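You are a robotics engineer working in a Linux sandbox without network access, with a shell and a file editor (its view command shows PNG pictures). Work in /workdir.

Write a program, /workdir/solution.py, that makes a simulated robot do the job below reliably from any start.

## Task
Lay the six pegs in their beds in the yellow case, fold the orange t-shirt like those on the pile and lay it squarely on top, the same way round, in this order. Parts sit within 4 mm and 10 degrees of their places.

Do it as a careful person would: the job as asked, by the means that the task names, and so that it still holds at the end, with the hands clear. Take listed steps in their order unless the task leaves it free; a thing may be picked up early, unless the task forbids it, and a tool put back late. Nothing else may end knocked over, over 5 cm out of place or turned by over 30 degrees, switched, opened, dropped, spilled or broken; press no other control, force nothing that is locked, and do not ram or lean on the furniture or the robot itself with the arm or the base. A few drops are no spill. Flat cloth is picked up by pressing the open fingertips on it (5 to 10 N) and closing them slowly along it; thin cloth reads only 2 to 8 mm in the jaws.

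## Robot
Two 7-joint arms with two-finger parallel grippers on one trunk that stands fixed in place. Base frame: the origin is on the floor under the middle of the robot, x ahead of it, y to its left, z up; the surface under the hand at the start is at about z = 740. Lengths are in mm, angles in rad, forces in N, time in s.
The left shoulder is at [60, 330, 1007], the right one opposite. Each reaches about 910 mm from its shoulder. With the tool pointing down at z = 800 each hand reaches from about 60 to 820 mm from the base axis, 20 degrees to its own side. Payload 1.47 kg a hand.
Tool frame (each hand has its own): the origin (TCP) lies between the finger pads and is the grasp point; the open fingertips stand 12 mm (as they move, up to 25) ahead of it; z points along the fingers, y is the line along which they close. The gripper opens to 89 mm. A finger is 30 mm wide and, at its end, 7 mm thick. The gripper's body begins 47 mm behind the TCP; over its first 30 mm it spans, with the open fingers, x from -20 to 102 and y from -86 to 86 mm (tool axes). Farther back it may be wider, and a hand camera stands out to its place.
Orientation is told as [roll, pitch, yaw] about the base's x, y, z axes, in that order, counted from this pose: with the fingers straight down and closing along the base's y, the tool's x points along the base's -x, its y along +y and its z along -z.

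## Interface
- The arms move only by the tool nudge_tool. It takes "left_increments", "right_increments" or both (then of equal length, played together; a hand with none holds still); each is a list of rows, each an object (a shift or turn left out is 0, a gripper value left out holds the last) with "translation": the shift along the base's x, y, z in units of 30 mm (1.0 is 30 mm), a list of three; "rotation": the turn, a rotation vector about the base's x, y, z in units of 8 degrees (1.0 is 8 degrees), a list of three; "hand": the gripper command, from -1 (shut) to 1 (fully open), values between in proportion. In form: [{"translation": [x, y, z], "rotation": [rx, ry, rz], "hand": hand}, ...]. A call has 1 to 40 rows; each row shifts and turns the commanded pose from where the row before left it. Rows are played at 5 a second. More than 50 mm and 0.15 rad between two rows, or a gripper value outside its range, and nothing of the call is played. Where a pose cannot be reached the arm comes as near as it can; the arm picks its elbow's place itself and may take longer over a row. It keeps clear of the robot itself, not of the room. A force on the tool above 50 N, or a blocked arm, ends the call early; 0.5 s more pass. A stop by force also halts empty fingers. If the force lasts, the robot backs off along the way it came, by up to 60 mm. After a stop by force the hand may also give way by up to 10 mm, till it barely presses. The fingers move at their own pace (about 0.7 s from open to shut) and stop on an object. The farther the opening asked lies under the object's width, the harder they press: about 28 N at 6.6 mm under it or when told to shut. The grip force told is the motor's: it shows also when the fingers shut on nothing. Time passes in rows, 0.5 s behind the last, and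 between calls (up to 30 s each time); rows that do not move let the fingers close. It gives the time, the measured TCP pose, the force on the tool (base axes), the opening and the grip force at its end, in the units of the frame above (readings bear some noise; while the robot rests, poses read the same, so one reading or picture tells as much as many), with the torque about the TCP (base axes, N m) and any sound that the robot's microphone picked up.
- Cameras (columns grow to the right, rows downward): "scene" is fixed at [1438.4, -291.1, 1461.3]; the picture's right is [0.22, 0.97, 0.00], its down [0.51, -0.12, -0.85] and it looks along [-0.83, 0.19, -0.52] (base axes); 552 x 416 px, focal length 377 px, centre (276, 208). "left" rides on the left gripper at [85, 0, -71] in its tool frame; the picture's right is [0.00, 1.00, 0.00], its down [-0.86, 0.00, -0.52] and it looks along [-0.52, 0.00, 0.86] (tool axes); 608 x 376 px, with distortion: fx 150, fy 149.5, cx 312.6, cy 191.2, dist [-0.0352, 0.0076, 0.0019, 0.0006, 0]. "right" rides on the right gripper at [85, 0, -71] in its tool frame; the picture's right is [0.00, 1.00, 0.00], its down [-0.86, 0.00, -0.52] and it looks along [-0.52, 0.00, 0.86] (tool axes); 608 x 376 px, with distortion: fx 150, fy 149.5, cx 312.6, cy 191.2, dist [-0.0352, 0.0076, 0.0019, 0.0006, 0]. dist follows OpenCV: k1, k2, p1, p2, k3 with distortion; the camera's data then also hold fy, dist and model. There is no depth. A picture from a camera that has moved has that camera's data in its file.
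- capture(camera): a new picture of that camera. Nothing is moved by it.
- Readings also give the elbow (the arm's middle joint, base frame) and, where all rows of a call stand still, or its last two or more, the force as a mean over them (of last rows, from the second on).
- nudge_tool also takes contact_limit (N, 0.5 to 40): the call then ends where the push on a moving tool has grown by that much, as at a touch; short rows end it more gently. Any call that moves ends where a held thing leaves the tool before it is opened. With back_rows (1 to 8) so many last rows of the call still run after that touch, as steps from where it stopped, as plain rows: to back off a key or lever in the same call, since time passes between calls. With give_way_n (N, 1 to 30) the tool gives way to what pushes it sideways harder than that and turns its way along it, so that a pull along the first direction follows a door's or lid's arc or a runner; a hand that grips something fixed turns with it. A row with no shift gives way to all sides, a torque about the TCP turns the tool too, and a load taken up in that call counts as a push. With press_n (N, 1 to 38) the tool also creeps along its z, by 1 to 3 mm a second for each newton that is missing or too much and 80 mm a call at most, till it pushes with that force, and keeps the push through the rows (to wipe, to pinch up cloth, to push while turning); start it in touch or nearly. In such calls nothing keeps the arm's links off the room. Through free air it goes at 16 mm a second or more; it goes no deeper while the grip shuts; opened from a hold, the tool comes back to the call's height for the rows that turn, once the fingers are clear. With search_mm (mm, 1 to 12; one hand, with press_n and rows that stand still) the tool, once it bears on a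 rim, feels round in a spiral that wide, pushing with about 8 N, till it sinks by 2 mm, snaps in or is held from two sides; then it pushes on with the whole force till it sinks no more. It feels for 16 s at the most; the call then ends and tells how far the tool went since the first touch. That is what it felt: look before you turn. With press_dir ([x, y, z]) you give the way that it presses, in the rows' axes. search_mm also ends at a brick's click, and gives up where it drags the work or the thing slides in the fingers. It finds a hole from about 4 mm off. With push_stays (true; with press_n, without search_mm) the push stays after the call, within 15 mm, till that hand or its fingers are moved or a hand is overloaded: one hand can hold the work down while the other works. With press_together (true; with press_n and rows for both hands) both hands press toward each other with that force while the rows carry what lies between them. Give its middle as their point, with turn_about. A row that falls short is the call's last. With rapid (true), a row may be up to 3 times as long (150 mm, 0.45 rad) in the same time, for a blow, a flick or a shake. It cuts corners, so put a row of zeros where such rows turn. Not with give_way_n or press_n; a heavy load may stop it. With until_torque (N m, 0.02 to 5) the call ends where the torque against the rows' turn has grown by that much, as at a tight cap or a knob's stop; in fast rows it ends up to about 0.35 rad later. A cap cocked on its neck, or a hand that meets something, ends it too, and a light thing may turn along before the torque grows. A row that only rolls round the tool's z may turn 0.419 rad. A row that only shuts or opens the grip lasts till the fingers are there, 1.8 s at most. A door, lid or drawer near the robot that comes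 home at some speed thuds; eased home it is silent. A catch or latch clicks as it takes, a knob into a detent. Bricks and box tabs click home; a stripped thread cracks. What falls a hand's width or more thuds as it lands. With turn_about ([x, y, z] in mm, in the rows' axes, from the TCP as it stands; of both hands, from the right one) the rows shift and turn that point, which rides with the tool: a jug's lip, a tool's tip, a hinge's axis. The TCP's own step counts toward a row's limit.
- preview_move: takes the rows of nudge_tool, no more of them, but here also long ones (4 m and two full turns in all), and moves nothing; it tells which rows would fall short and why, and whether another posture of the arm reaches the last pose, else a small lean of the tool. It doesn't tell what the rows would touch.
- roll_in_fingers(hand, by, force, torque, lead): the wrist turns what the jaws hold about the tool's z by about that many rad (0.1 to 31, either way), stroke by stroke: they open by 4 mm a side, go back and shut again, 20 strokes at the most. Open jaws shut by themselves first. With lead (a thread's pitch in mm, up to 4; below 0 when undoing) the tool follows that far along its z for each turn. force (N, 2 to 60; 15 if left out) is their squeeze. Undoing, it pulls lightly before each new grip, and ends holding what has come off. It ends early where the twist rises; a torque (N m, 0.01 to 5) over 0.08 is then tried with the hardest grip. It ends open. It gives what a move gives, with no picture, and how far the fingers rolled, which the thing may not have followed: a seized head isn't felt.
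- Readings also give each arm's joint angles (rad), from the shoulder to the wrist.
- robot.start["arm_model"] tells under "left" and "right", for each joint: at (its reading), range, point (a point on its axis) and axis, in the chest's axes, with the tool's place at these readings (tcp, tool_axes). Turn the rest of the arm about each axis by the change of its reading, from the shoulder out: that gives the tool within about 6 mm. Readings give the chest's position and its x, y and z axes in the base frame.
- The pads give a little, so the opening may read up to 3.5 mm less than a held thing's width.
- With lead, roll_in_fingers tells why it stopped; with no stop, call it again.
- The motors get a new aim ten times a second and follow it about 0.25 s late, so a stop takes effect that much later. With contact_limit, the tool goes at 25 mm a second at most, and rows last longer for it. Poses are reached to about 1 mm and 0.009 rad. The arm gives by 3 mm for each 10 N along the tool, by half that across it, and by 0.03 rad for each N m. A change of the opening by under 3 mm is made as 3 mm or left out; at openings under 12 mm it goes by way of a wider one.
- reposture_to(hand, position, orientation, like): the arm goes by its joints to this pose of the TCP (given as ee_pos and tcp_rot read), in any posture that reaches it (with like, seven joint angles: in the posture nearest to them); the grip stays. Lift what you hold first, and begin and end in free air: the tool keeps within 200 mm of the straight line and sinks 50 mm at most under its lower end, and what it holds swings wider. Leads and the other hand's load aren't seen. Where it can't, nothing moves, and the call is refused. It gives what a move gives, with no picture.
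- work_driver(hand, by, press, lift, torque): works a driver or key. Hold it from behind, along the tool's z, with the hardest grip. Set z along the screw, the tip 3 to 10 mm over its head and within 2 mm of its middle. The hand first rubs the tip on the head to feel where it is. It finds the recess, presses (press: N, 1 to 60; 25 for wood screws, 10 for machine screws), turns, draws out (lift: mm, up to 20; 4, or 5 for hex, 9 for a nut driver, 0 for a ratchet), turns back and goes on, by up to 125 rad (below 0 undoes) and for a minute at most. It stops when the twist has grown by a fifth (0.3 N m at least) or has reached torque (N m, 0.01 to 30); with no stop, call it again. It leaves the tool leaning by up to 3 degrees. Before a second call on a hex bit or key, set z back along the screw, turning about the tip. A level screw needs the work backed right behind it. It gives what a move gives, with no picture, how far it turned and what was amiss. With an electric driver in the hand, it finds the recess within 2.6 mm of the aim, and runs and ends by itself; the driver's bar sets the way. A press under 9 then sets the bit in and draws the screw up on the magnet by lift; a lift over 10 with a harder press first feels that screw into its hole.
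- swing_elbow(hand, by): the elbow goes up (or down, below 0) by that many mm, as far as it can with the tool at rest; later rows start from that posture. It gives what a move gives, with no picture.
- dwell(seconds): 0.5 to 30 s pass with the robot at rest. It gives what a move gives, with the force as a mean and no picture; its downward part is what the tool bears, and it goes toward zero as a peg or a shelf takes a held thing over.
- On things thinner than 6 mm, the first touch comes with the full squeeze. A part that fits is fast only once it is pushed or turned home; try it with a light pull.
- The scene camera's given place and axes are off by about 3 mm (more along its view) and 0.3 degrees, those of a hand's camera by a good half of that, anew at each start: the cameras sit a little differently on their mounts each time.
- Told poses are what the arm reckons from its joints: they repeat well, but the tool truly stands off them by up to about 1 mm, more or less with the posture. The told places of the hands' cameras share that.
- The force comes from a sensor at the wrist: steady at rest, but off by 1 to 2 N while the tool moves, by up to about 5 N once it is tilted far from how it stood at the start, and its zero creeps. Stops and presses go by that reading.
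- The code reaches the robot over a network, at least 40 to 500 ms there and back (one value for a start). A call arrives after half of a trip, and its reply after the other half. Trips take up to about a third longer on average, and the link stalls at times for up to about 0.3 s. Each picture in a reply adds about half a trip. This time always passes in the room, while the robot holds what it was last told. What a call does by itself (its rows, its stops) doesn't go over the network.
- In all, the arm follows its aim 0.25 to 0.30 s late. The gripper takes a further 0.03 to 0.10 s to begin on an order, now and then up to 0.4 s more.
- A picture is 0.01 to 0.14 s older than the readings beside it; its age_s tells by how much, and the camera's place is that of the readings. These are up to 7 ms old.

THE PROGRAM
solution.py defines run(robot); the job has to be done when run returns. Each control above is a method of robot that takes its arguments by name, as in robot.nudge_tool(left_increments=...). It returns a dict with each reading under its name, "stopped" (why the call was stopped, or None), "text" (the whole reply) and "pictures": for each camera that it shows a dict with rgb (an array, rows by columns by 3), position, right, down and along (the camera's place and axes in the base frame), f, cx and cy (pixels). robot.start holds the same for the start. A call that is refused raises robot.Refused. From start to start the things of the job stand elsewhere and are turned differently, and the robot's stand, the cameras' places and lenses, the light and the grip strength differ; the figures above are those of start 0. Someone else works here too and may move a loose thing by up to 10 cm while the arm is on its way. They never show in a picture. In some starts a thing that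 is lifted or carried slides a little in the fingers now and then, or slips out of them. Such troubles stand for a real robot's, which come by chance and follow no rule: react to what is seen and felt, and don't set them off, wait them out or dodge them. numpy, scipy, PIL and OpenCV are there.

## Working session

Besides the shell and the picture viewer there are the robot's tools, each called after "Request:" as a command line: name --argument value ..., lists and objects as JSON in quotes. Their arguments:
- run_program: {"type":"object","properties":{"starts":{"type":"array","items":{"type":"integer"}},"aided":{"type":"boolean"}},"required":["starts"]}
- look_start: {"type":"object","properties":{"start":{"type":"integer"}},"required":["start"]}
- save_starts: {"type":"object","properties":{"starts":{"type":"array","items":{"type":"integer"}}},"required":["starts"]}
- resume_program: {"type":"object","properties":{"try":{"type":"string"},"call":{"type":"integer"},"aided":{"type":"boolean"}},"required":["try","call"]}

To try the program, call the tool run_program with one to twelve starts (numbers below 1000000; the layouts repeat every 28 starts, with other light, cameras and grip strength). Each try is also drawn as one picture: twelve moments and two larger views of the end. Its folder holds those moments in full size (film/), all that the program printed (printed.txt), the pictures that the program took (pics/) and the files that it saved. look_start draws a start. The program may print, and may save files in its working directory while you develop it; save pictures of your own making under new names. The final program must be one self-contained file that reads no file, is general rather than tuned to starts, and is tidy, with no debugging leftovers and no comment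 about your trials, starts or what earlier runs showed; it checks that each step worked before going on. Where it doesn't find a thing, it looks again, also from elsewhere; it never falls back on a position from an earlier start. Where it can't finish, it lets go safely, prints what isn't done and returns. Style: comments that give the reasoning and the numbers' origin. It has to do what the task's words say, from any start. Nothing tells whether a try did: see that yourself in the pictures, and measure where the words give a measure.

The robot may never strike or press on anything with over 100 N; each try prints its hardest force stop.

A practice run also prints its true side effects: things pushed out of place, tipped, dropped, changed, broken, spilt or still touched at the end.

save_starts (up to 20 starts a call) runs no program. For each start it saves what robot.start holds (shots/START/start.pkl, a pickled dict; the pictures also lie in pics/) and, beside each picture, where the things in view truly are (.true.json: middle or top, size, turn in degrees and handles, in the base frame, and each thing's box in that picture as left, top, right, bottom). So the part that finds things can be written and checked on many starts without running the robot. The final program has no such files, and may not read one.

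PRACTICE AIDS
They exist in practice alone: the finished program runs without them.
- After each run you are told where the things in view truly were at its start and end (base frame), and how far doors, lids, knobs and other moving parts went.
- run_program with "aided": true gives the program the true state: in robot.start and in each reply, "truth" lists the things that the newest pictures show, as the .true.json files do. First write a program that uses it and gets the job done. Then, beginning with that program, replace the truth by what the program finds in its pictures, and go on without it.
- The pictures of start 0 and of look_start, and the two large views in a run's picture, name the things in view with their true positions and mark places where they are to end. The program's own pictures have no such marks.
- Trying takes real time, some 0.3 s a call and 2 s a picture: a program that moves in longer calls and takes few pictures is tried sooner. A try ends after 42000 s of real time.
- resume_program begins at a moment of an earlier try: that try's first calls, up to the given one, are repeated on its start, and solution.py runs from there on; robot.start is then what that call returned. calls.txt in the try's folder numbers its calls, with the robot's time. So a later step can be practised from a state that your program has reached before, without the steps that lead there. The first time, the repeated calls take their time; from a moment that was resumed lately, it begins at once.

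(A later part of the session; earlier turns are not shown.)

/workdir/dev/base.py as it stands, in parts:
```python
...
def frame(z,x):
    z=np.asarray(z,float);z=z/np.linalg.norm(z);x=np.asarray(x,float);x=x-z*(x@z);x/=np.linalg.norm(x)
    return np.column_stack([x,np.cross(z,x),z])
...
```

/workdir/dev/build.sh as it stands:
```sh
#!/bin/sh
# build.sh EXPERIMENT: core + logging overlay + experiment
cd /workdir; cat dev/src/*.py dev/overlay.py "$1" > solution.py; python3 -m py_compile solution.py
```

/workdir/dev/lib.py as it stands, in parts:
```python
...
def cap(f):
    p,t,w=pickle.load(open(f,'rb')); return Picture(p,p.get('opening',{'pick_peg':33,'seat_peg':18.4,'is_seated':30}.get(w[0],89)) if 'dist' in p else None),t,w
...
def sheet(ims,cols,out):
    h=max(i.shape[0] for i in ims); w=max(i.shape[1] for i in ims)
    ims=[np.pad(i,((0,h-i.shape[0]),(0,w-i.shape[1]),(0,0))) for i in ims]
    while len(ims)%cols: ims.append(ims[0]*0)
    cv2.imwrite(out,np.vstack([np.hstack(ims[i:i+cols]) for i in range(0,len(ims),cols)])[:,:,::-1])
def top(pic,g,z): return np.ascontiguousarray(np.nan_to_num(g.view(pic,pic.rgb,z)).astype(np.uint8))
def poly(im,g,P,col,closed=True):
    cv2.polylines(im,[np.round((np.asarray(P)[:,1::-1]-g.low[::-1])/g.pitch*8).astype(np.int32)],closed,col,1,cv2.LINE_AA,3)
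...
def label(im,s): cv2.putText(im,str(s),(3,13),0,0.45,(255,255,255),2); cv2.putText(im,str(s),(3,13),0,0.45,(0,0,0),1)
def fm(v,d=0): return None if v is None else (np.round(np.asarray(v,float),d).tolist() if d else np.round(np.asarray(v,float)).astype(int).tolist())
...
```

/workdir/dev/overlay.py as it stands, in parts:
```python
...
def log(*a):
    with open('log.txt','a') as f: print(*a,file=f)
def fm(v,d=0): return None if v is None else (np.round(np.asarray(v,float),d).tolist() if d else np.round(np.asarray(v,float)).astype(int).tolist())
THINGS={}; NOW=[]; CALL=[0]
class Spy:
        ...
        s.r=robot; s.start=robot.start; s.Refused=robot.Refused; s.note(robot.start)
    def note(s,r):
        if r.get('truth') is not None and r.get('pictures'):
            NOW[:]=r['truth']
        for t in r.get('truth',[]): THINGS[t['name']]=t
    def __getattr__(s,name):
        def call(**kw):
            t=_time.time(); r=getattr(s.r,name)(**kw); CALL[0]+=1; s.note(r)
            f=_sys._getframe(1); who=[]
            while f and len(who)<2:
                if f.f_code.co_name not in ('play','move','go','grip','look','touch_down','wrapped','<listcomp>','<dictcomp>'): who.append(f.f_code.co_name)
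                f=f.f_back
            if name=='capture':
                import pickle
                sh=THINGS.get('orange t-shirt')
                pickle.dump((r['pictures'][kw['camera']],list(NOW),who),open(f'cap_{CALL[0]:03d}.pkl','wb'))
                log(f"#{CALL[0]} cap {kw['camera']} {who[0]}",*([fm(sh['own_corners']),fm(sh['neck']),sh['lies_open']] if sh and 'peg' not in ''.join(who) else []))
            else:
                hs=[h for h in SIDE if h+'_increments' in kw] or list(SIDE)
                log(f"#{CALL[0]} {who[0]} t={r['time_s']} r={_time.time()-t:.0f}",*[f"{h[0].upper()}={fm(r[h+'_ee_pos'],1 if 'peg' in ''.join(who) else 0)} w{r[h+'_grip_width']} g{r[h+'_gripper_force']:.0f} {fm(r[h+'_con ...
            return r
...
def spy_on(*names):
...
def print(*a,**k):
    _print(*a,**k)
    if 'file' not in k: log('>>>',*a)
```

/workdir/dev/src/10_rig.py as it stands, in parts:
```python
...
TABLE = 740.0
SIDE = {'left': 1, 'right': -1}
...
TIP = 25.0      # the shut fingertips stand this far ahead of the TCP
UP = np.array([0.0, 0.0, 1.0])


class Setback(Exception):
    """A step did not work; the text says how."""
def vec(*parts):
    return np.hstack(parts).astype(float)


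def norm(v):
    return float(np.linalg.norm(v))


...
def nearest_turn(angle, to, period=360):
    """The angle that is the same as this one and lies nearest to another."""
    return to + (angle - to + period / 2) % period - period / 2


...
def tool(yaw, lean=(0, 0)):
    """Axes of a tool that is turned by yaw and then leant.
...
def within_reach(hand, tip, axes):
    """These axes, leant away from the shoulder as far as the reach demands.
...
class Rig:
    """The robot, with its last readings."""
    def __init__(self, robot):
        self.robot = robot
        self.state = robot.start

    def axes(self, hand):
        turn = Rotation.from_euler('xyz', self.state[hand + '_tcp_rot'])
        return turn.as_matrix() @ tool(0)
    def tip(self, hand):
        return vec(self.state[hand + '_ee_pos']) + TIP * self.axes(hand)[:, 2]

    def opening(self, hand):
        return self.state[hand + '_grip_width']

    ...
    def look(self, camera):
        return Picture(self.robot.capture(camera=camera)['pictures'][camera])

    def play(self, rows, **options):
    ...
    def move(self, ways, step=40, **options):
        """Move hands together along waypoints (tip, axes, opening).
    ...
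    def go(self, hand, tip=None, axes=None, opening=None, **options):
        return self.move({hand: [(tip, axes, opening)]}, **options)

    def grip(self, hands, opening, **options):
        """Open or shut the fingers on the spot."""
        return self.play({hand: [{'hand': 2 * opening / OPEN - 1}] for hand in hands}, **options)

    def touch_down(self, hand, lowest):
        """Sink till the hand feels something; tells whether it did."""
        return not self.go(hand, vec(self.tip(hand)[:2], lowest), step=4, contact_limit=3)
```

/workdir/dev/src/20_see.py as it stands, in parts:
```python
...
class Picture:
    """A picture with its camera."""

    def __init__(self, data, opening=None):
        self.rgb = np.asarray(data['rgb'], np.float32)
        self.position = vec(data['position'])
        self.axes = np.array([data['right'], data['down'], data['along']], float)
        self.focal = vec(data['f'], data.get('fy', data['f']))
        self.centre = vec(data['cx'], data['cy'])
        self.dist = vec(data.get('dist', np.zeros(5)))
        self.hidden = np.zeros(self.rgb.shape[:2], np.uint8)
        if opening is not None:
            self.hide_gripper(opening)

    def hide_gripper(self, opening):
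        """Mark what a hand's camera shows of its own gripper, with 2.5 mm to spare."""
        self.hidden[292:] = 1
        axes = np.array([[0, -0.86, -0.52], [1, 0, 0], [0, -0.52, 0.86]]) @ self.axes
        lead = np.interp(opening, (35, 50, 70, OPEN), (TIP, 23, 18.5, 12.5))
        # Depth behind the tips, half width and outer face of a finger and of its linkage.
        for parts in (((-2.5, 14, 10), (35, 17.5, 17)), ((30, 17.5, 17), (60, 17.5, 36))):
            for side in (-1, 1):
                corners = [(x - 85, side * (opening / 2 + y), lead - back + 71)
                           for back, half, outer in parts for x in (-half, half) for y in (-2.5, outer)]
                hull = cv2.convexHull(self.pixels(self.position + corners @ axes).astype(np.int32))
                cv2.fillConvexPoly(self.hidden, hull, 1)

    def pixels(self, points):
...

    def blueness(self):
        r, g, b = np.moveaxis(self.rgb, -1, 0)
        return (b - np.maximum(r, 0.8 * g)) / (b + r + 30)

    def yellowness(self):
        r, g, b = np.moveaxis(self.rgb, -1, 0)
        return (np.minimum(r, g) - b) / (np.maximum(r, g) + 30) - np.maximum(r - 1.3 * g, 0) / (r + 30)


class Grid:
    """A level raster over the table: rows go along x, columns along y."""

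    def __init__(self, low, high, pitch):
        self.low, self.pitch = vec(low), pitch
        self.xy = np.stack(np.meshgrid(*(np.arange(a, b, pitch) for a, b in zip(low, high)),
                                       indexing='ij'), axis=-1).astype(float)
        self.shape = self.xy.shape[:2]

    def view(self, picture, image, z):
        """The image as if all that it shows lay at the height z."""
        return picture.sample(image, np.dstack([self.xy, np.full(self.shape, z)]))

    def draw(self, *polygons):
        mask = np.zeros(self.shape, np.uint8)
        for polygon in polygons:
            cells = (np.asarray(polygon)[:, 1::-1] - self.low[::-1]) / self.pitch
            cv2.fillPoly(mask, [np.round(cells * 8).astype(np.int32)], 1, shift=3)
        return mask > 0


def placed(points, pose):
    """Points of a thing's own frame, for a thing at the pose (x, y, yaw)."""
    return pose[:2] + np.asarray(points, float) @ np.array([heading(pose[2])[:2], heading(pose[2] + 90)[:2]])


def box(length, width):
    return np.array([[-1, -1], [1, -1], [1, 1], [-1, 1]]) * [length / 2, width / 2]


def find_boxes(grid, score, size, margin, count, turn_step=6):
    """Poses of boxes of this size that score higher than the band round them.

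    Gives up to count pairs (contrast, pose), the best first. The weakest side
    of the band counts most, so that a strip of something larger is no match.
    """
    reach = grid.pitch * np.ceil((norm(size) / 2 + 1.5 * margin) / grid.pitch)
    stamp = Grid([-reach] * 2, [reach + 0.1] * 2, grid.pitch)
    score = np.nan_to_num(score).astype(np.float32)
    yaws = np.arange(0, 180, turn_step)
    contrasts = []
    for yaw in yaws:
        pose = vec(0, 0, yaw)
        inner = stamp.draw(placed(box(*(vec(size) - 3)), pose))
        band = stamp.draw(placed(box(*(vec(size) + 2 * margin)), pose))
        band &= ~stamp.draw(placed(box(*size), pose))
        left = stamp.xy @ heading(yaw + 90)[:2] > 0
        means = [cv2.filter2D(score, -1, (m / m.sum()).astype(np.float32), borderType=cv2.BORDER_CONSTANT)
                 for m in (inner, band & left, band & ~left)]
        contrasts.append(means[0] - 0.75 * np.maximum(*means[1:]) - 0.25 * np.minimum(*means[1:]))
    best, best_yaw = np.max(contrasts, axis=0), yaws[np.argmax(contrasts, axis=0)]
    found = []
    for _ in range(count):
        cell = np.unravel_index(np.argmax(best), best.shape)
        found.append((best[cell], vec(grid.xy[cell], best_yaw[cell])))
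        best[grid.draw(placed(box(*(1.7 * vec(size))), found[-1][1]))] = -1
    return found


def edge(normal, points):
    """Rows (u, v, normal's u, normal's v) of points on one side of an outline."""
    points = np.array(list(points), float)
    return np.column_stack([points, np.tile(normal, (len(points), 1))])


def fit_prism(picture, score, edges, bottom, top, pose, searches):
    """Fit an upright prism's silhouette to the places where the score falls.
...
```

```bash
cd /workdir; python3 - <<'EOF'
s=open('dev/src/20_see.py').read()
s=s.replace('''    """A picture with its camera."""

    def __init__(self, data, opening=None):
''','''    """A picture with its camera; the mount is that camera's error in the tool's axes."""

    def __init__(self, data, opening=None, mount=(0, 0, 0)):
        self.data = data
''')
s=s.replace('''        if opening is not None:
            self.hide_gripper(opening)

    def hide_gripper(self, opening):
        """Mark what a hand's camera shows of its own gripper, with 2.5 mm to spare."""
        self.hidden[292:] = 1
        axes = np.array([[0, -0.86, -0.52], [1, 0, 0], [0, -0.52, 0.86]]) @ self.axes
''','''        if opening is not None:
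            tool_axes = self.axes.T @ np.array([[0, 1, 0], [-0.856, 0, -0.517], [-0.517, 0, 0.856]])
            tcp = self.position - tool_axes @ CAMERA
            self.position += tool_axes @ mount
            self.hide_gripper(tcp, tool_axes, opening)

    def hide_gripper(self, tcp, axes, opening):
        """Mark what a hand's camera shows of its own gripper, with 2.5 mm to spare."""
        self.hidden[292:] = 1
''')
s=s.replace("corners = [(x - 85, side * (opening / 2 + y), lead - back + 71)","corners = [(x, side * (opening / 2 + y), lead - back)")
s=s.replace("self.pixels(self.position + corners @ axes)","self.pixels(tcp + corners @ axes.T)")
s=s.replace('''    def blueness(self):''','''    def warmth(self):
        """Red less blue. Being linear, it keeps a blurred edge in its place."""
        return (self.rgb[..., 0] - self.rgb[..., 2]) / 200

    def blueness(self):''')
open('dev/src/20_see.py','w').write(s)
s=open('dev/src/10_rig.py').read()
s=s.replace('''UP = np.array([0.0, 0.0, 1.0])
''','''UP = np.array([0.0, 0.0, 1.0])
CAMERA = np.array([85.0, 0.0, -71.0])   # a hand's camera in the tool's frame
''')
s=s.replace('''        self.state = robot.start

''','''        self.state = robot.start
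        self.mount = {hand: np.zeros(3) for hand in SIDE}

''')
s=s.replace('''        return Picture(self.robot.capture(camera=camera)['pictures'][camera])
''','''        data = self.robot.capture(camera=camera)['pictures'][camera]
        return Picture(data, self.opening(camera), self.mount[camera]) if camera in SIDE else Picture(data)
''')
s=s.replace('''        return not self.go(hand, vec(self.tip(hand)[:2], lowest), step=4, contact_limit=3)''','''        return not self.go(hand, vec(self.tip(hand)[:2], lowest), step=5, contact_limit=3)''')
open('dev/src/10_rig.py','w').write(s)
s=open('dev/overlay.py').read()
s=s.replace("pickle.dump((r['pictures'][kw['camera']],","pickle.dump((dict(r['pictures'][kw['camera']],opening=r.get(kw['camera']+'_grip_width',LAST.get(kw['camera']+'_grip_width'))),")
s=s.replace("THINGS={};","LAST={}; THINGS={};").replace("    def note(s,r):\n","    def note(s,r):\n        LAST.update({k:v for k,v in r.items() if 'grip_width' in k})\n")
s=s.replace("(r.get('stopped') or '')[:110]","(r.get('stopped') or '').replace('the force on the tool changed by as much as was asked','TOUCH').replace('stopped in ','').split('; the commanded')[0][:110]")
open('dev/overlay.py','w').write(s)
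EOF
cat > dev/src/30_pegs.py <<'EOF'
# ---------------------------------------------------------------- the pegs

# Shapes as measured in rectified pictures of the hand's camera. A bed is 79 by
# 22 mm and 4 mm deep, which leaves a peg 1.5 mm of play to each side.
CASE_SIZE, CASE_TOP, BED_FLOOR = (184, 140), TABLE + 15, TABLE + 11
CASE_EDGES = np.vstack([edge((s, 0), ((92 * s, v) for v in range(-66, 67, 3))) for s in (1, -1)]
                       + [edge((0, s), ((u, 70 * s) for u in range(-87, 88, 3))) for s in (1, -1)])
BEDS = np.array([(u, v) for u in (-44, 44) for v in (-44, 0, 44)])
# A peg's head is at +u. Its legs taper so little that they tell nothing of its
# place along u, so their normals are taken as square to it.
PEG_HEIGHT, TRAY_FLOOR = 16, TABLE + 4
PEG_EDGES = np.vstack([edge((0, s), ((u, s * np.interp(u, (-38, 12), (6.1, 9)))
                                     for u in np.arange(-34, 31, 2.5))) for s in (1, -1)]
                      + [edge((1, 0), ((37, v) for v in np.linspace(-4, 4, 6))),
                         edge((-1, 0), ((-37, v) for v in (-5.2, -4.4, -3.6, 3.6, 4.4, 5.2)))])
PEG_GRASP = 10      # from the middle toward the head, whose sides are parallel
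PEG_BELOW = 6.5     # so much stays below the fingertips: the bed's depth and 2.5 mm
# A bench 120 mm high stands just left of the table. At the first height the whole
# hand clears it, at the second the fingers' linkage; lower, the hand feels its way.
ABOVE_BENCH, CARRYING = TABLE + 130, TABLE + 75


def across(pose):
    """Axes for jaws that shut across this pose's length.

    Of the two yaws, take the one with the camera away from the bench and well
    away from the wrist's stop.
    """
    return tool(nearest_turn(pose[2], -245, 180))


def in_frame(pose, frame):
    """A pose as seen from another, for things that look alike when turned by half."""
    return vec(placed([pose[:2] - frame[:2]], vec(0, 0, -frame[2]))[0], nearest_turn(pose[2] - frame[2], 0, 180))


def lies_on(peg, case):
    return bool(np.all(np.abs(in_frame(peg, case)[:2]) < vec(CASE_SIZE) / 2 + 5))


def look_down(rig, pose, ahead=0):
    """A picture from straight above a pose, or from so much ahead of it."""
    axes = across(pose)
    rig.go('left', vec(pose[:2] + (ahead - CAMERA[0]) * axes[:2, 0], ABOVE_BENCH), axes)
    return rig.look('left')


def fit_case(picture, case, search):
    return fit_prism(picture, picture.warmth(), CASE_EDGES, TABLE, CASE_TOP, case, [search, search, 3, 2, 2])


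def locate_case(picture, near, spread=230):
    """The case's exact pose, with the yaw that is nearest to the one it had."""
    grid = Grid(near[:2] - spread, near[:2] + spread, 2.5)
    score = np.clip(grid.view(picture, picture.yellowness(), CASE_TOP - 4), 0, 0.6)
    (contrast, found), = find_boxes(grid, score, CASE_SIZE, 14, 1)
    for guess in (near, vec(found[:2], nearest_turn(found[2], near[2], 180))):
        case, scales, share = fit_case(picture, guess, 8)
        if contrast > 0.05 and norm(case[:2] - found[:2]) < 45 and share > 0.6 and max(abs(scales - 1)) < 0.05:
            return case
    raise Setback('the case is not in view')


def locate_pegs(picture, grid, bottom):
    """Poses of the pegs that lie at about this height, with the yaw toward the head."""
    score = np.clip(grid.view(picture, picture.blueness(), bottom + 12) * 5 - 0.4, 0, 1)
    pegs = []
    for contrast, pose in find_boxes(grid, score, (76, 17), 9, 8):
        if contrast > 0.3:
            peg, scales, share = max((fit_prism(picture, -picture.warmth(), PEG_EDGES, bottom, bottom + PEG_HEIGHT,
                                                pose + [0, 0, turn], [6, 4, 2, 2]) for turn in (0, 180)),
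                                     key=lambda fit: fit[2])
            if share > 0.5 and all(norm(peg[:2] - other[:2]) > 10 for other in pegs):
                pegs.append(peg)
    return pegs


def survey(rig, middle, turn):
    """A wide picture round the middle, from another side for each turn."""
    shift, height = [((0, 0), 260), ((0, -60), 380), ((-90, 60), 300), ((90, 20), 300), ((0, -200), 340)][turn % 5]
    # The camera stands 85 mm right of the tips and sees more to its left.
    rig.go('left', vec(middle + shift + [0, 40], TABLE + height), tool(-270))
    return rig.look('left')


def search_case(rig, near):
    for turn in range(5):
        try:
            return locate_case(survey(rig, near[:2] + [80, 0], turn), near, 380)
        except Setback:
            pass
    raise Setback('the case was not found')


def calibrate(rig, case):
    """Find how the left camera sits on its mount, for it may be 4 mm off.

    Two pictures of the case, half a turn apart: a level error shifts them in
    opposite ways, and one in height changes the case's apparent size.
    """
    shots = []
    for yaw in (-90, -270):
        rig.go('left', vec(case[:2], ABOVE_BENCH), tool(yaw))
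        picture = rig.look('left')
        shots.append((picture.data, locate_case(picture, case)))
    mount = np.zeros(3)
    for _ in range(3):
        fits = [fit_case(Picture(data, rig.opening('left'), mount), seen, 4) for data, seen in shots]
        scale = np.mean([scales for _, scales, _ in fits])
        mount += rig.axes('left').T @ vec((fits[0][0] - fits[1][0])[:2] / 2,
                                          (picture.position[2] - CASE_TOP) * (1 / scale - 1))
    if norm(mount[:2]) > 7:
        raise Setback('the case has been moved')
    rig.mount['left'] = mount


def inspect_case(rig, case):
    """The case's pose, its empty beds, and the pegs that lie on it outside a bed."""
    # The camera sees only 20 degrees beyond the vertical, hence the 30 mm.
    picture = look_down(rig, case, 30)
    seen = locate_case(picture, case)
    if norm(seen[:2] - case[:2]) > 12 or abs(seen[2] - case[2]) > 12:
        picture = look_down(rig, seen, 30)
        seen = locate_case(picture, seen)
    empty, astray = [tuple(bed) for bed in BEDS], []
    for peg in locate_pegs(picture, Grid(seen[:2] - 160, seen[:2] + 160, 1.5), BED_FLOOR + 1):
        u, v, turn = in_frame(peg, seen)
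        # The bed's play, and 1 mm for the measurement.
        beds = [bed for bed in empty if abs(u - bed[0]) < 2.6 and abs(v - bed[1]) < 2.5 and abs(turn) < 4]
        if beds:
            empty.remove(beds[0])
        elif lies_on(peg, seen):
            astray.append(peg)
    return seen, empty, astray


def find_loose_peg(rig, case, turn):
    """The peg beside the case that is nearest to it, seen from straight above."""
    grid = Grid(case[:2] - [260, 330], case[:2] + [440, 330], 2.5)
    picture = survey(rig, case[:2] + [110, 0], turn)
    pegs = [peg for peg in locate_pegs(picture, grid, TRAY_FLOOR) if not lies_on(peg, case)]
    for peg in sorted(pegs, key=lambda pose: norm(pose[:2] - case[:2])):
        near = locate_pegs(look_down(rig, peg), Grid(peg[:2] - 75, peg[:2] + 75, 1.5), TRAY_FLOOR)
        near = [pose for pose in near if norm(pose[:2] - peg[:2]) < 12]
        if near:
            return near[0]
    raise Setback('no peg is in view')


def holds_peg(rig):
    return 12 < rig.opening('left') < 23


def pick_peg(rig, peg, on_case, opening):
    """Take a peg; gives where its middle is on the tool's x, and how much of it is below the tips."""
    spot = placed([(PEG_GRASP, 0)], peg)[0]
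    floor = CASE_TOP if on_case else TRAY_FLOOR
    axes = within_reach('left', vec(spot, floor), across(peg))
    # A leant hand touches with one finger's corner, and its tips pass the peg's middle.
    corner = abs(axes[2, 0]) * 15 + abs(axes[2, 1]) * (opening / 2 + 7)
    spot += axes[:2, 2] * 3
    rig.move({'left': [(vec(spot, ABOVE_BENCH), axes, opening), (vec(spot, CARRYING), None, None)]})
    if rig.go('left', vec(spot, floor + 25), step=5, contact_limit=5):
        rig.go('left', vec(spot, TABLE + corner - 3), step=5, contact_limit=3)
    touched = rig.tip('left')[2] - corner + 0.7     # the hand stops so much past a touch
    if touched > floor + 5:
        raise Setback('the fingers came down on something beside the peg')
    # The fingers rest on the case's top, 4 mm above what a peg in a bed rests on.
    sunk = 3 if touched > CASE_TOP - 3 else 0
    rig.go('left', vec(spot, touched + max(PEG_BELOW - sunk, corner + 0.5)))
    rig.grip(['left'], 8)
    middle = (peg[:2] - rig.tip('left')[:2]) @ rig.axes('left')[:2, 0]
    below = rig.tip('left')[2] - touched + sunk
    rig.go('left', vec(spot, CARRYING), step=15)
    if not holds_peg(rig):
        raise Setback('the peg is not in the fingers')
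    return middle, below


def seat_peg(rig, case, bed, middle, below):
    """Lay the held peg in its bed, with a last look at the case from right above it."""
    def grasp_over_bed():
        return placed([bed], case)[0] - middle * across(case)[:2, 0]

    for attempt in range(4):
        rig.go('left', vec(grasp_over_bed(), CARRYING), across(case), step=30)
        if not holds_peg(rig):
            raise Setback('the peg slipped out')
        was = grasp_over_bed()
        case = locate_case(rig.look('left'), case)
        if norm(grasp_over_bed() - was) > 8:
            continue
        if rig.go('left', vec(grasp_over_bed(), CASE_TOP + below + 8), across(case), step=5, contact_limit=5):
            rig.go('left', vec(grasp_over_bed(), CASE_TOP + below + 3), across(case))
            rig.touch_down('left', BED_FLOOR + below - 4)
        # On the bed's rim the peg stands 4 mm high. Once is worth a fresh look.
        high = rig.tip('left')[2] - below - BED_FLOOR
        if -3 < high < (2 if attempt == 0 else 12):
            rig.grip(['left'], 26)
            return
        rig.go('left', vec(rig.tip('left')[:2], CARRYING), step=15)
    raise Setback('the peg does not go into its bed')


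def return_peg(rig, peg):
    """A peg that is still in the hand is set down where it lay, not dropped."""
    if holds_peg(rig):
        rig.go('left', vec(rig.tip('left')[:2], CARRYING), step=15)
        rig.go('left', vec(peg[:2], CARRYING), across(peg), step=30)
        rig.touch_down('left', TABLE)
        rig.grip(['left'], 28)


def lay_pegs(rig):
    """Fill the beds one by one; the case is inspected before and after each peg."""
    case, setbacks = search_case(rig, vec(520, 220, 0)), 0
    for _ in range(24):
        peg = None
        try:
            if not rig.mount['left'].any():
                calibrate(rig, case)
            case, empty, astray = inspect_case(rig, case)
            if not empty:
                return case
            peg = astray[0] if astray else find_loose_peg(rig, case, setbacks)
            # A peg astray goes into the nearest bed. Else the far beds are filled
            # first, so that no peg is carried over others.
            bed = min(empty, key=lambda b: norm(placed([b], case)[0] - peg[:2]) * (1 if astray else -1))
            # The gaps between pegs are 25 mm wide and a finger is 7 thick.
            grasp = pick_peg(rig, peg, bool(astray), 26 if astray or setbacks % 2 else 30)
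            seat_peg(rig, case, bed, *grasp)
            rig.go('left', vec(rig.tip('left')[:2], ABOVE_BENCH), step=20)
        except Setback as setback:
            print('Trying again:', setback)
            setbacks += 1
            if peg is not None:
                return_peg(rig, peg)
                rig.go('left', vec(rig.tip('left')[:2], ABOVE_BENCH), step=20)
            case = search_case(rig, case)
    raise Setback('not all the pegs lie in their beds')


EOF
python3 - <<'EOF'
exec(open('dev/lib.py').read())
import time
res={}
for f in sorted(glob.glob('runs/017_start*/cap_*.pkl'))[::3]:
    pic,t,w=cap(f)
    if w[0]!='survey_pegs' and w[0]!='seat_peg': continue
    pegs=[x for x in t if 'storm' in x['name']]; case=[x for x in t if 'case' in x['name']]
    if not case: continue
    tc=vec(case[0]['centre'][:2],case[0]['yaw'])
    t0=time.time()
    try: c=locate_case(pic,vec(520,220,0),380) if w[0]=='survey_pegs' else locate_case(pic,tc+[2,2,1]); e=fm(in_frame(c,tc),1)
    except Setback: e='FAIL'
    out=[]
    if w[0]=='survey_pegs':
        P=locate_pegs(pic,Grid(tc[:2]-[260,330],tc[:2]+[440,330],2.5),TRAY_FLOOR)
        out=[int(min(norm(p[:2]-x['centre'][:2]) for x in pegs)) for p in P],len(pegs)
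    if e=='FAIL' or max(map(abs,e))>4 or (out and (len(out[0])!=out[1] or max(out[0])>9)): print(f[14:],w[0],e,out,round(time.time()-t0,1))
    res[w[0]]=res.get(w[0],0)+1
print(res)
EOF
```

```text
0/cap_014.pkl seat_peg FAIL [] 0.3
0/cap_049.pkl seat_peg FAIL [] 0.3
0/cap_085.pkl seat_peg FAIL [] 0.3
0/cap_120.pkl seat_peg FAIL [] 0.3
0/cap_156.pkl seat_peg FAIL [] 0.3
0/cap_176.pkl seat_peg FAIL [] 0.3
0/cap_212.pkl seat_peg FAIL [] 0.3
0/cap_233.pkl seat_peg FAIL [] 0.2
0/cap_269.pkl seat_peg FAIL [] 0.2
0/cap_294.pkl survey_pegs FAIL ([2, 1, 4, 4, 1, 3], 6) 0.9
0/cap_315.pkl seat_peg FAIL [] 0.2
0/cap_321.pkl seat_peg FAIL [] 0.2
10/cap_165.pkl seat_peg FAIL [] 0.2
10/cap_186.pkl seat_peg FAIL [] 0.2
10/cap_212.pkl seat_peg FAIL [] 0.2
10/cap_221.pkl survey_pegs FAIL ([3, 2, 2, 3, 4, 5], 6) 1.0
10/cap_245.pkl survey_pegs FAIL ([2, 2, 2, 3, 5, 4], 6) 0.9
12/cap_036.pkl survey_pegs [-2.1, -4.3, 0.3] ([2, 2, 1, 2, 2, 2], 6) 0.9
12/cap_078.pkl survey_pegs [-1.6, -3.9, 0.5] ([1, 2, 2, 2, 3, 2, 137], 6) 1.0
12/cap_150.pkl survey_pegs [-1.7, -4.1, 0.5] ([1, 2, 2, 1, 3, 2], 6) 0.9
12/cap_222.pkl survey_pegs FAIL ([1, 2, 2, 3, 3, 3], 6) 1.0
12/cap_233.pkl seat_peg FAIL [] 0.3
12/cap_239.pkl seat_peg [2.4, -12.8, 0.1] [] 0.2
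12/cap_271.pkl seat_peg FAIL [] 0.2
12/cap_280.pkl survey_pegs FAIL ([2, 2, 1, 1, 2, 1], 6) 0.9
17/cap_088.pkl survey_pegs [3.1, 0.6, -0.7] ([1, 1, 1, 2, 4, 2, 126, 143], 6) 1.3
17/cap_114.pkl seat_peg FAIL [] 0.4
17/cap_124.pkl survey_pegs FAIL ([0, 1, 0, 2, 1, 114, 6], 6) 1.5
17/cap_148.pkl survey_pegs FAIL ([1, 1, 1, 3, 3, 5, 121], 6) 1.6
17/cap_172.pkl survey_pegs FAIL ([0, 1, 0, 4, 2, 4, 121, 147], 6) 1.5
17/cap_196.pkl survey_pegs FAIL ([0, 0, 1, 4, 2, 4, 123], 6) 1.5
19/cap_052.pkl survey_pegs FAIL ([2, 5, 1, 3, 6, 2], 6) 1.5
19/cap_076.pkl survey_pegs FAIL ([2, 5, 1, 2, 3, 6, 121], 6) 1.5
19/cap_100.pkl survey_pegs FAIL ([2, 5, 1, 2, 2, 6, 172], 6) 1.5
19/cap_124.pkl survey_pegs FAIL ([2, 1, 3, 3, 2, 6], 6) 1.1
19/cap_148.pkl survey_pegs FAIL ([0, 1, 4, 2, 6, 2, 120], 6) 0.9
2/cap_012.pkl seat_peg FAIL [] 0.2
2/cap_062.pkl seat_peg FAIL [] 0.2
2/cap_098.pkl seat_peg FAIL [] 0.2
2/cap_134.pkl seat_peg FAIL [] 0.2
2/cap_158.pkl survey_pegs FAIL ([6, 3, 5, 1, 1, 1], 6) 0.9
2/cap_182.pkl survey_pegs FAIL ([4, 5, 3, 1, 1, 1], 6) 0.9
2/cap_206.pkl survey_pegs FAIL ([4, 5, 3, 1, 1, 1], 6) 1.0
4/cap_012.pkl seat_peg FAIL [] 0.2
4/cap_022.pkl survey_pegs FAIL ([2, 4, 3, 4, 3, 3], 6) 0.9
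4/cap_047.pkl survey_pegs FAIL ([3, 3, 3, 3, 4, 3], 6) 0.9
4/cap_058.pkl seat_peg FAIL [] 0.2
4/cap_064.pkl seat_peg FAIL [] 0.2
4/cap_087.pkl survey_pegs FAIL ([3, 5, 4, 3, 3, 4], 6) 0.9
4/cap_111.pkl survey_pegs FAIL ([4, 3, 4, 3, 4, 3], 6) 0.9
4/cap_135.pkl survey_pegs FAIL ([3, 5, 4, 3, 4, 3], 6) 0.9
4/cap_160.pkl seat_peg FAIL [] 0.2
4/cap_170.pkl survey_pegs FAIL ([4, 4, 5, 4, 4, 4], 6) 0.9
8/cap_012.pkl seat_peg FAIL [] 0.2
8/cap_032.pkl seat_peg FAIL [] 0.2
8/cap_068.pkl seat_peg FAIL [] 0.2
8/cap_078.pkl survey_pegs [-0.6, 0.2, -0.7] ([1, 1, 1, 1, 5, 1, 102], 6) 0.9
8/cap_104.pkl seat_peg FAIL [] 0.2
8/cap_135.pkl survey_pegs FAIL ([1, 1, 1, 0, 3, 4], 6) 0.9
8/cap_150.pkl survey_pegs FAIL ([1, 1, 1, 0, 4, 4, 104], 6) 0.9
8/cap_165.pkl survey_pegs FAIL ([1, 2, 2, 1, 3, 4, 103], 6) 0.9
8/cap_189.pkl survey_pegs FAIL ([1, 1, 1, 1, 3, 4], 6) 0.9
{'survey_pegs': 45, 'seat_peg': 48}
```

```bash
cd /workdir; python3 - <<'EOF'
exec(open('dev/lib.py').read())
ims=[]
for f in ('0/cap_014','0/cap_294','10/cap_221','12/cap_222','12/cap_239','17/cap_124','19/cap_052','2/cap_158','4/cap_022','4/cap_012','8/cap_135','17/cap_172'):
    pic,t,w=cap('runs/017_start'+f+'.pkl')
    case=[x for x in t if 'case' in x['name']]; tc=vec(case[0]['centre'][:2],case[0]['yaw'])
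    grid=Grid(tc[:2]-[230,230],tc[:2]+[400,230],2.5)
    score = np.clip(grid.view(pic, pic.yellowness(), CASE_TOP - 4), 0, 0.6)
    (contrast, found), = find_boxes(grid, score, CASE_SIZE, 14, 1)
    c,sc,sh=fit_case(pic,tc,8); c2,sc2,sh2=fit_case(pic,found,8)
    print(f,round(contrast,2),fm(in_frame(found,tc)),fm(in_frame(c,tc),1),fm(sc,3),round(sh,2),'|',fm(in_frame(c2,tc),1),fm(sc2,3),round(sh2,2))
    im=top(pic,grid,751); poly(im,grid,placed(box(184,140),found),(255,0,0)); label(im,f)
    ims+= [im,np.dstack([np.nan_to_num(score)*425]*3).astype(np.uint8)]
sheet(ims,8,'tmp/m1.png')
EOF
```

```text
0/cap_014 0.2 [56, 24, -55] [-0.9, 0.6, -0.0] [0.988, 0.987] 0.96 | [56.3, 24.8, -53.0] [0.954, 0.988] 0.05
0/cap_294 0.21 [-3, 32, 1] [-0.9, 0.6, 0.5] [0.997, 0.987] 0.95 | [-1.1, 35.2, 0.3] [0.998, 1.0] 0.57
10/cap_221 0.25 [1, 34, -1] [1.3, -0.4, -0.4] [1.002, 1.001] 0.95 | [1.7, 34.6, -0.7] [1.002, 1.0] 0.55
12/cap_222 0.2 [2, -34, 3] [-1.2, -3.6, 0.4] [0.984, 0.989] 0.95 | [-0.8, -39.2, 1.1] [0.984, 0.999] 0.5
12/cap_239 0.2 [-15, -23, -9] [2.3, -8.0, 0.3] [1.0, 0.903] 0.63 | [-3.0, -19.2, -7.3] [1.0, 0.974] 0.32
17/cap_124 0.2 [45, 15, -87] [2.6, 1.3, -0.4] [0.988, 0.989] 0.96 | [46.1, 21.3, 89.2] [0.974, 0.953] 0.28
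19/cap_052 0.23 [-3, 28, -4] [-1.3, -1.2, -0.2] [1.008, 1.002] 0.94 | [-1.2, 34.2, 0.1] [1.007, 1.0] 0.57
2/cap_158 0.19 [2, 32, 1] [1.5, -0.7, -0.2] [1.002, 0.991] 0.94 | [1.5, 33.9, 0.1] [1.001, 1.0] 0.56
4/cap_022 0.23 [-5, 17, 11] [1.1, 0.8, 0.0] [1.007, 0.999] 0.97 | [1.1, 17.1, 0.1] [1.008, 0.767] 0.81
4/cap_012 0.19 [63, 36, -44] [-3.1, 1.6, -0.2] [1.014, 1.027] 0.98 | [60.4, 40.3, -44.0] [1.038, 0.997] 0.05
8/cap_135 0.26 [0, -32, 0] [-0.7, -0.5, -0.3] [1.0, 1.001] 0.97 | [-0.9, -34.6, -0.3] [1.0, 1.001] 0.58
17/cap_172 0.2 [44, 17, -69] [2.9, 1.2, -0.4] [0.987, 0.989] 0.96 | [41.2, 14.1, -68.9] [0.975, 0.929] 0.24
```

View /workdir/tmp/m1.png

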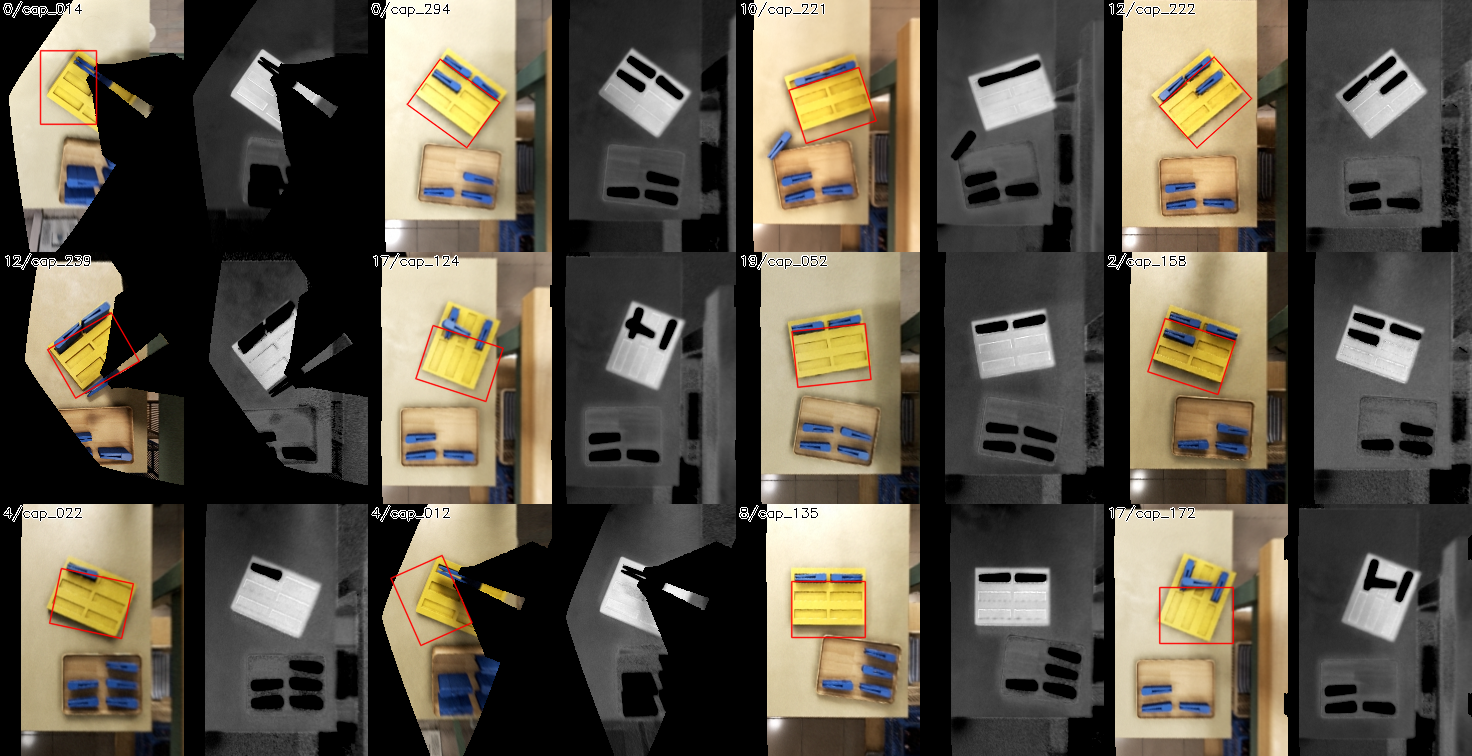

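```bash
cd /workdir; python3 - <<'EOF'
s=open('dev/src/20_see.py').read()
s=s.replace('''    of the band counts most, so that a strip of something larger is no match.
''','''    of the band counts most, so that a strip of something larger is no match.
    Places without a score (NaN) are left out, up to half of the box.
''')
s=s.replace('''    score = np.nan_to_num(score).astype(np.float32)
''','''    known = np.dstack([np.nan_to_num(score), ~np.isnan(score)]).astype(np.float32)
''')
s=s.replace('''        means = [cv2.filter2D(score, -1, (m / m.sum()).astype(np.float32), borderType=cv2.BORDER_CONSTANT)
                 for m in (inner, band & left, band & ~left)]
''','''        sums = [cv2.filter2D(known, -1, (m / m.sum()).astype(np.float32), borderType=cv2.BORDER_CONSTANT)
                for m in (inner, band & left, band & ~left)]
        means = [both[..., 0] / np.maximum(both[..., 1], 0.5) for both in sums]
''')
s=s.replace('''class Grid:''','''def grown(mask, size):
    return cv2.dilate(mask.astype(np.uint8), np.ones((size, size), np.uint8)) > 0


class Grid:''')
open('dev/src/20_see.py','w').write(s)
s=open('dev/src/30_pegs.py').read()
i=s.index('def fit_case'); j=s.index('def locate_pegs')
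s=s[:i]+'''def without_pegs(picture, image):
    return np.where(grown(picture.blueness() > 0.15, 5), np.nan, image)


def fit_case(picture, case, search):
    return fit_prism(picture, without_pegs(picture, picture.warmth()), CASE_EDGES, TABLE, CASE_TOP, case,
                     [search, search, 3, 2, 2])


def locate_case(picture, near, spread=230):
    """The case's exact pose, with the yaw that is nearest to the one it had."""
    grid = Grid(near[:2] - spread, near[:2] + spread, 2.5)
    # The case's yellowness is about 0.5, that of the table and of wood under 0.3.
    score = np.clip(grid.view(picture, without_pegs(picture, picture.yellowness()), CASE_TOP - 4), 0.2, 0.6) - 0.2
    (contrast, found), = find_boxes(grid, score, CASE_SIZE, 14, 1)
    case, scales, share = fit_case(picture, vec(found[:2], nearest_turn(found[2], near[2], 180)), 9)
    if contrast < 0.05 or share < 0.7 or max(abs(scales - 1)) > 0.05:
        raise Setback('the case is not in view')
    return case


'''+s[j:]
s=s.replace('''        was = grasp_over_bed()
        case = locate_case(rig.look('left'), case)
        if norm(grasp_over_bed() - was) > 8:
            continue
''','''        seen, scales, share = fit_case(rig.look('left'), case, 4)
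        if share < 0.7 or max(abs(scales - 1)) > 0.03 or norm(seen - case) > 4:
            case = locate_case(look_down(rig, case, 30), case)
            if attempt < 2:
                continue
            rig.go('left', vec(grasp_over_bed(), CARRYING), across(case), step=30)
        else:
            case = seen
''')
open('dev/src/30_pegs.py','w').write(s)
EOF
cat > tmp/t2.py <<'EOF'
exec(open('dev/lib.py').read())
import time
res={}
fp=[];tp=[]
_fit=fit_prism
for f in sorted(glob.glob('runs/017_start*/cap_*.pkl'))[::3]:
    pic,t,w=cap(f)
    if w[0]!='survey_pegs' and w[0]!='seat_peg': continue
    pegs=[x for x in t if 'storm' in x['name']]; case=[x for x in t if 'case' in x['name']]
    if not case: continue
    tc=vec(case[0]['centre'][:2],case[0]['yaw'])
    t0=time.time()
    if w[0]=='survey_pegs':
        try: c=locate_case(pic,vec(520,220,0),380); e=fm(in_frame(c,tc),1)
        except Setback: e='FAIL'
    else:
        c,sc,sh=fit_case(pic,tc+[1,1,0.3],4); e=fm(in_frame(c,tc),1) if sh>0.7 and max(abs(sc-1))<0.045 else 'FAIL'
        if e=='FAIL': print(sc,sh)
    out=[]
    if w[0]=='survey_pegs':
        P=locate_pegs(pic,Grid(tc[:2]-[260,330],tc[:2]+[440,330],2.5),TRAY_FLOOR)
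        for p in P:
            _,sc,sh=fit_prism(pic,-pic.warmth(),PEG_EDGES,744,760,p,[2,2])
            (fp if min(norm(p[:2]-x['centre'][:2]) for x in pegs)>12 else tp).append((sh,*sc))
        out=[int(min(norm(p[:2]-x['centre'][:2]) for x in pegs)) for p in P],len(pegs)
    if e=='FAIL' or max(map(abs,e))>4.5 or (out and sum(d<9 for d in out[0])!=out[1]): print(f[14:],w[0],e,out,round(time.time()-t0,1))
    res[w[0]]=res.get(w[0],0)+1
print(res); print(np.round(fp,2)); print(np.percentile(tp,[0,2,50,98,100],axis=0).round(2))
EOF
python3 tmp/t2.py
```

```text
12/cap_265.pkl seat_peg [2.0, -6.9, -0.2] [] 0.0
{'survey_pegs': 45, 'seat_peg': 48}
[[0.11 1.02 0.72]
 [0.52 1.   0.76]
 [0.51 1.   1.04]
 [0.56 1.   0.95]
 [0.53 1.   0.93]
 [0.56 1.   1.06]
 [0.52 0.99 0.88]
 [0.5  0.99 0.77]
 [0.6  0.99 0.84]
 [0.55 1.   0.93]
 [0.6  1.   0.8 ]]
[[0.75 0.97 0.8 ]
 [0.86 0.98 0.84]
 [0.97 1.   0.91]
 [0.99 1.04 1.08]
 [0.99 1.05 1.19]]
```

```bash
cd /workdir; python3 - <<'EOF'
s=open('dev/src/30_pegs.py').read()
i=s.index('def seat_peg'); j=s.index('def return_peg')
s=s[:i]+'''def seat_peg(rig, case, bed, middle, below):
    """Lay the held peg in its bed, and let go only where it has sunk in."""
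    for attempt in range(4):
        axes = across(case)
        spot = placed([bed], case)[0] - middle * axes[:2, 0]
        rig.go('left', vec(spot, CARRYING), axes, step=30)
        if not holds_peg(rig):
            raise Setback('the peg slipped out')
        # From here the hand hides half of the case: enough to tell whether it was moved.
        seen, _, share = fit_case(rig.look('left'), case, 4)
        if attempt > 1 or (share > 0.7 and norm(seen - case) < 3):
            if rig.go('left', vec(spot, CASE_TOP + below + 8), axes, step=5, contact_limit=5):
                rig.go('left', vec(spot, CASE_TOP + below + 3), axes)
                rig.touch_down('left', BED_FLOOR + below - 4)
            # On the bed's rim the peg stands 4 mm high, and so it does if it has
            # tilted in the fingers; then the next inspection decides.
            high = rig.tip('left')[2] - below - BED_FLOOR
            if -3 < high < (2 if attempt == 0 else 14):
                rig.grip(['left'], 26)
                return
            rig.go('left', vec(rig.tip('left')[:2], CARRYING), step=15)
        case = locate_case(look_down(rig, case, 30), case)
    raise Setback('the peg does not go into its bed')


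'''+s[j:]
s=s.replace("if share > 0.5 and all(","if share > 0.68 and all(")
open('dev/src/30_pegs.py','w').write(s)
EOF
cat > dev/x_pegs.py <<'EOF'
spy_on('locate_case','locate_pegs','inspect_case','pick_peg')
def run(robot):
    rig=Rig(Spy(robot))
    rig.move({'left':[(vec(500,270,1050),tool(-270),None)],'right':[(vec(480,-330,1080),tool(-180),None)]})
    try: lay_pegs(rig)
    except Setback as s: print('Not done:',s)
    log('mount',fm(rig.mount['left'],1))
    rig.look('scene')
EOF
dev/build.sh dev/x_pegs.py
```

```text
(no output)
```

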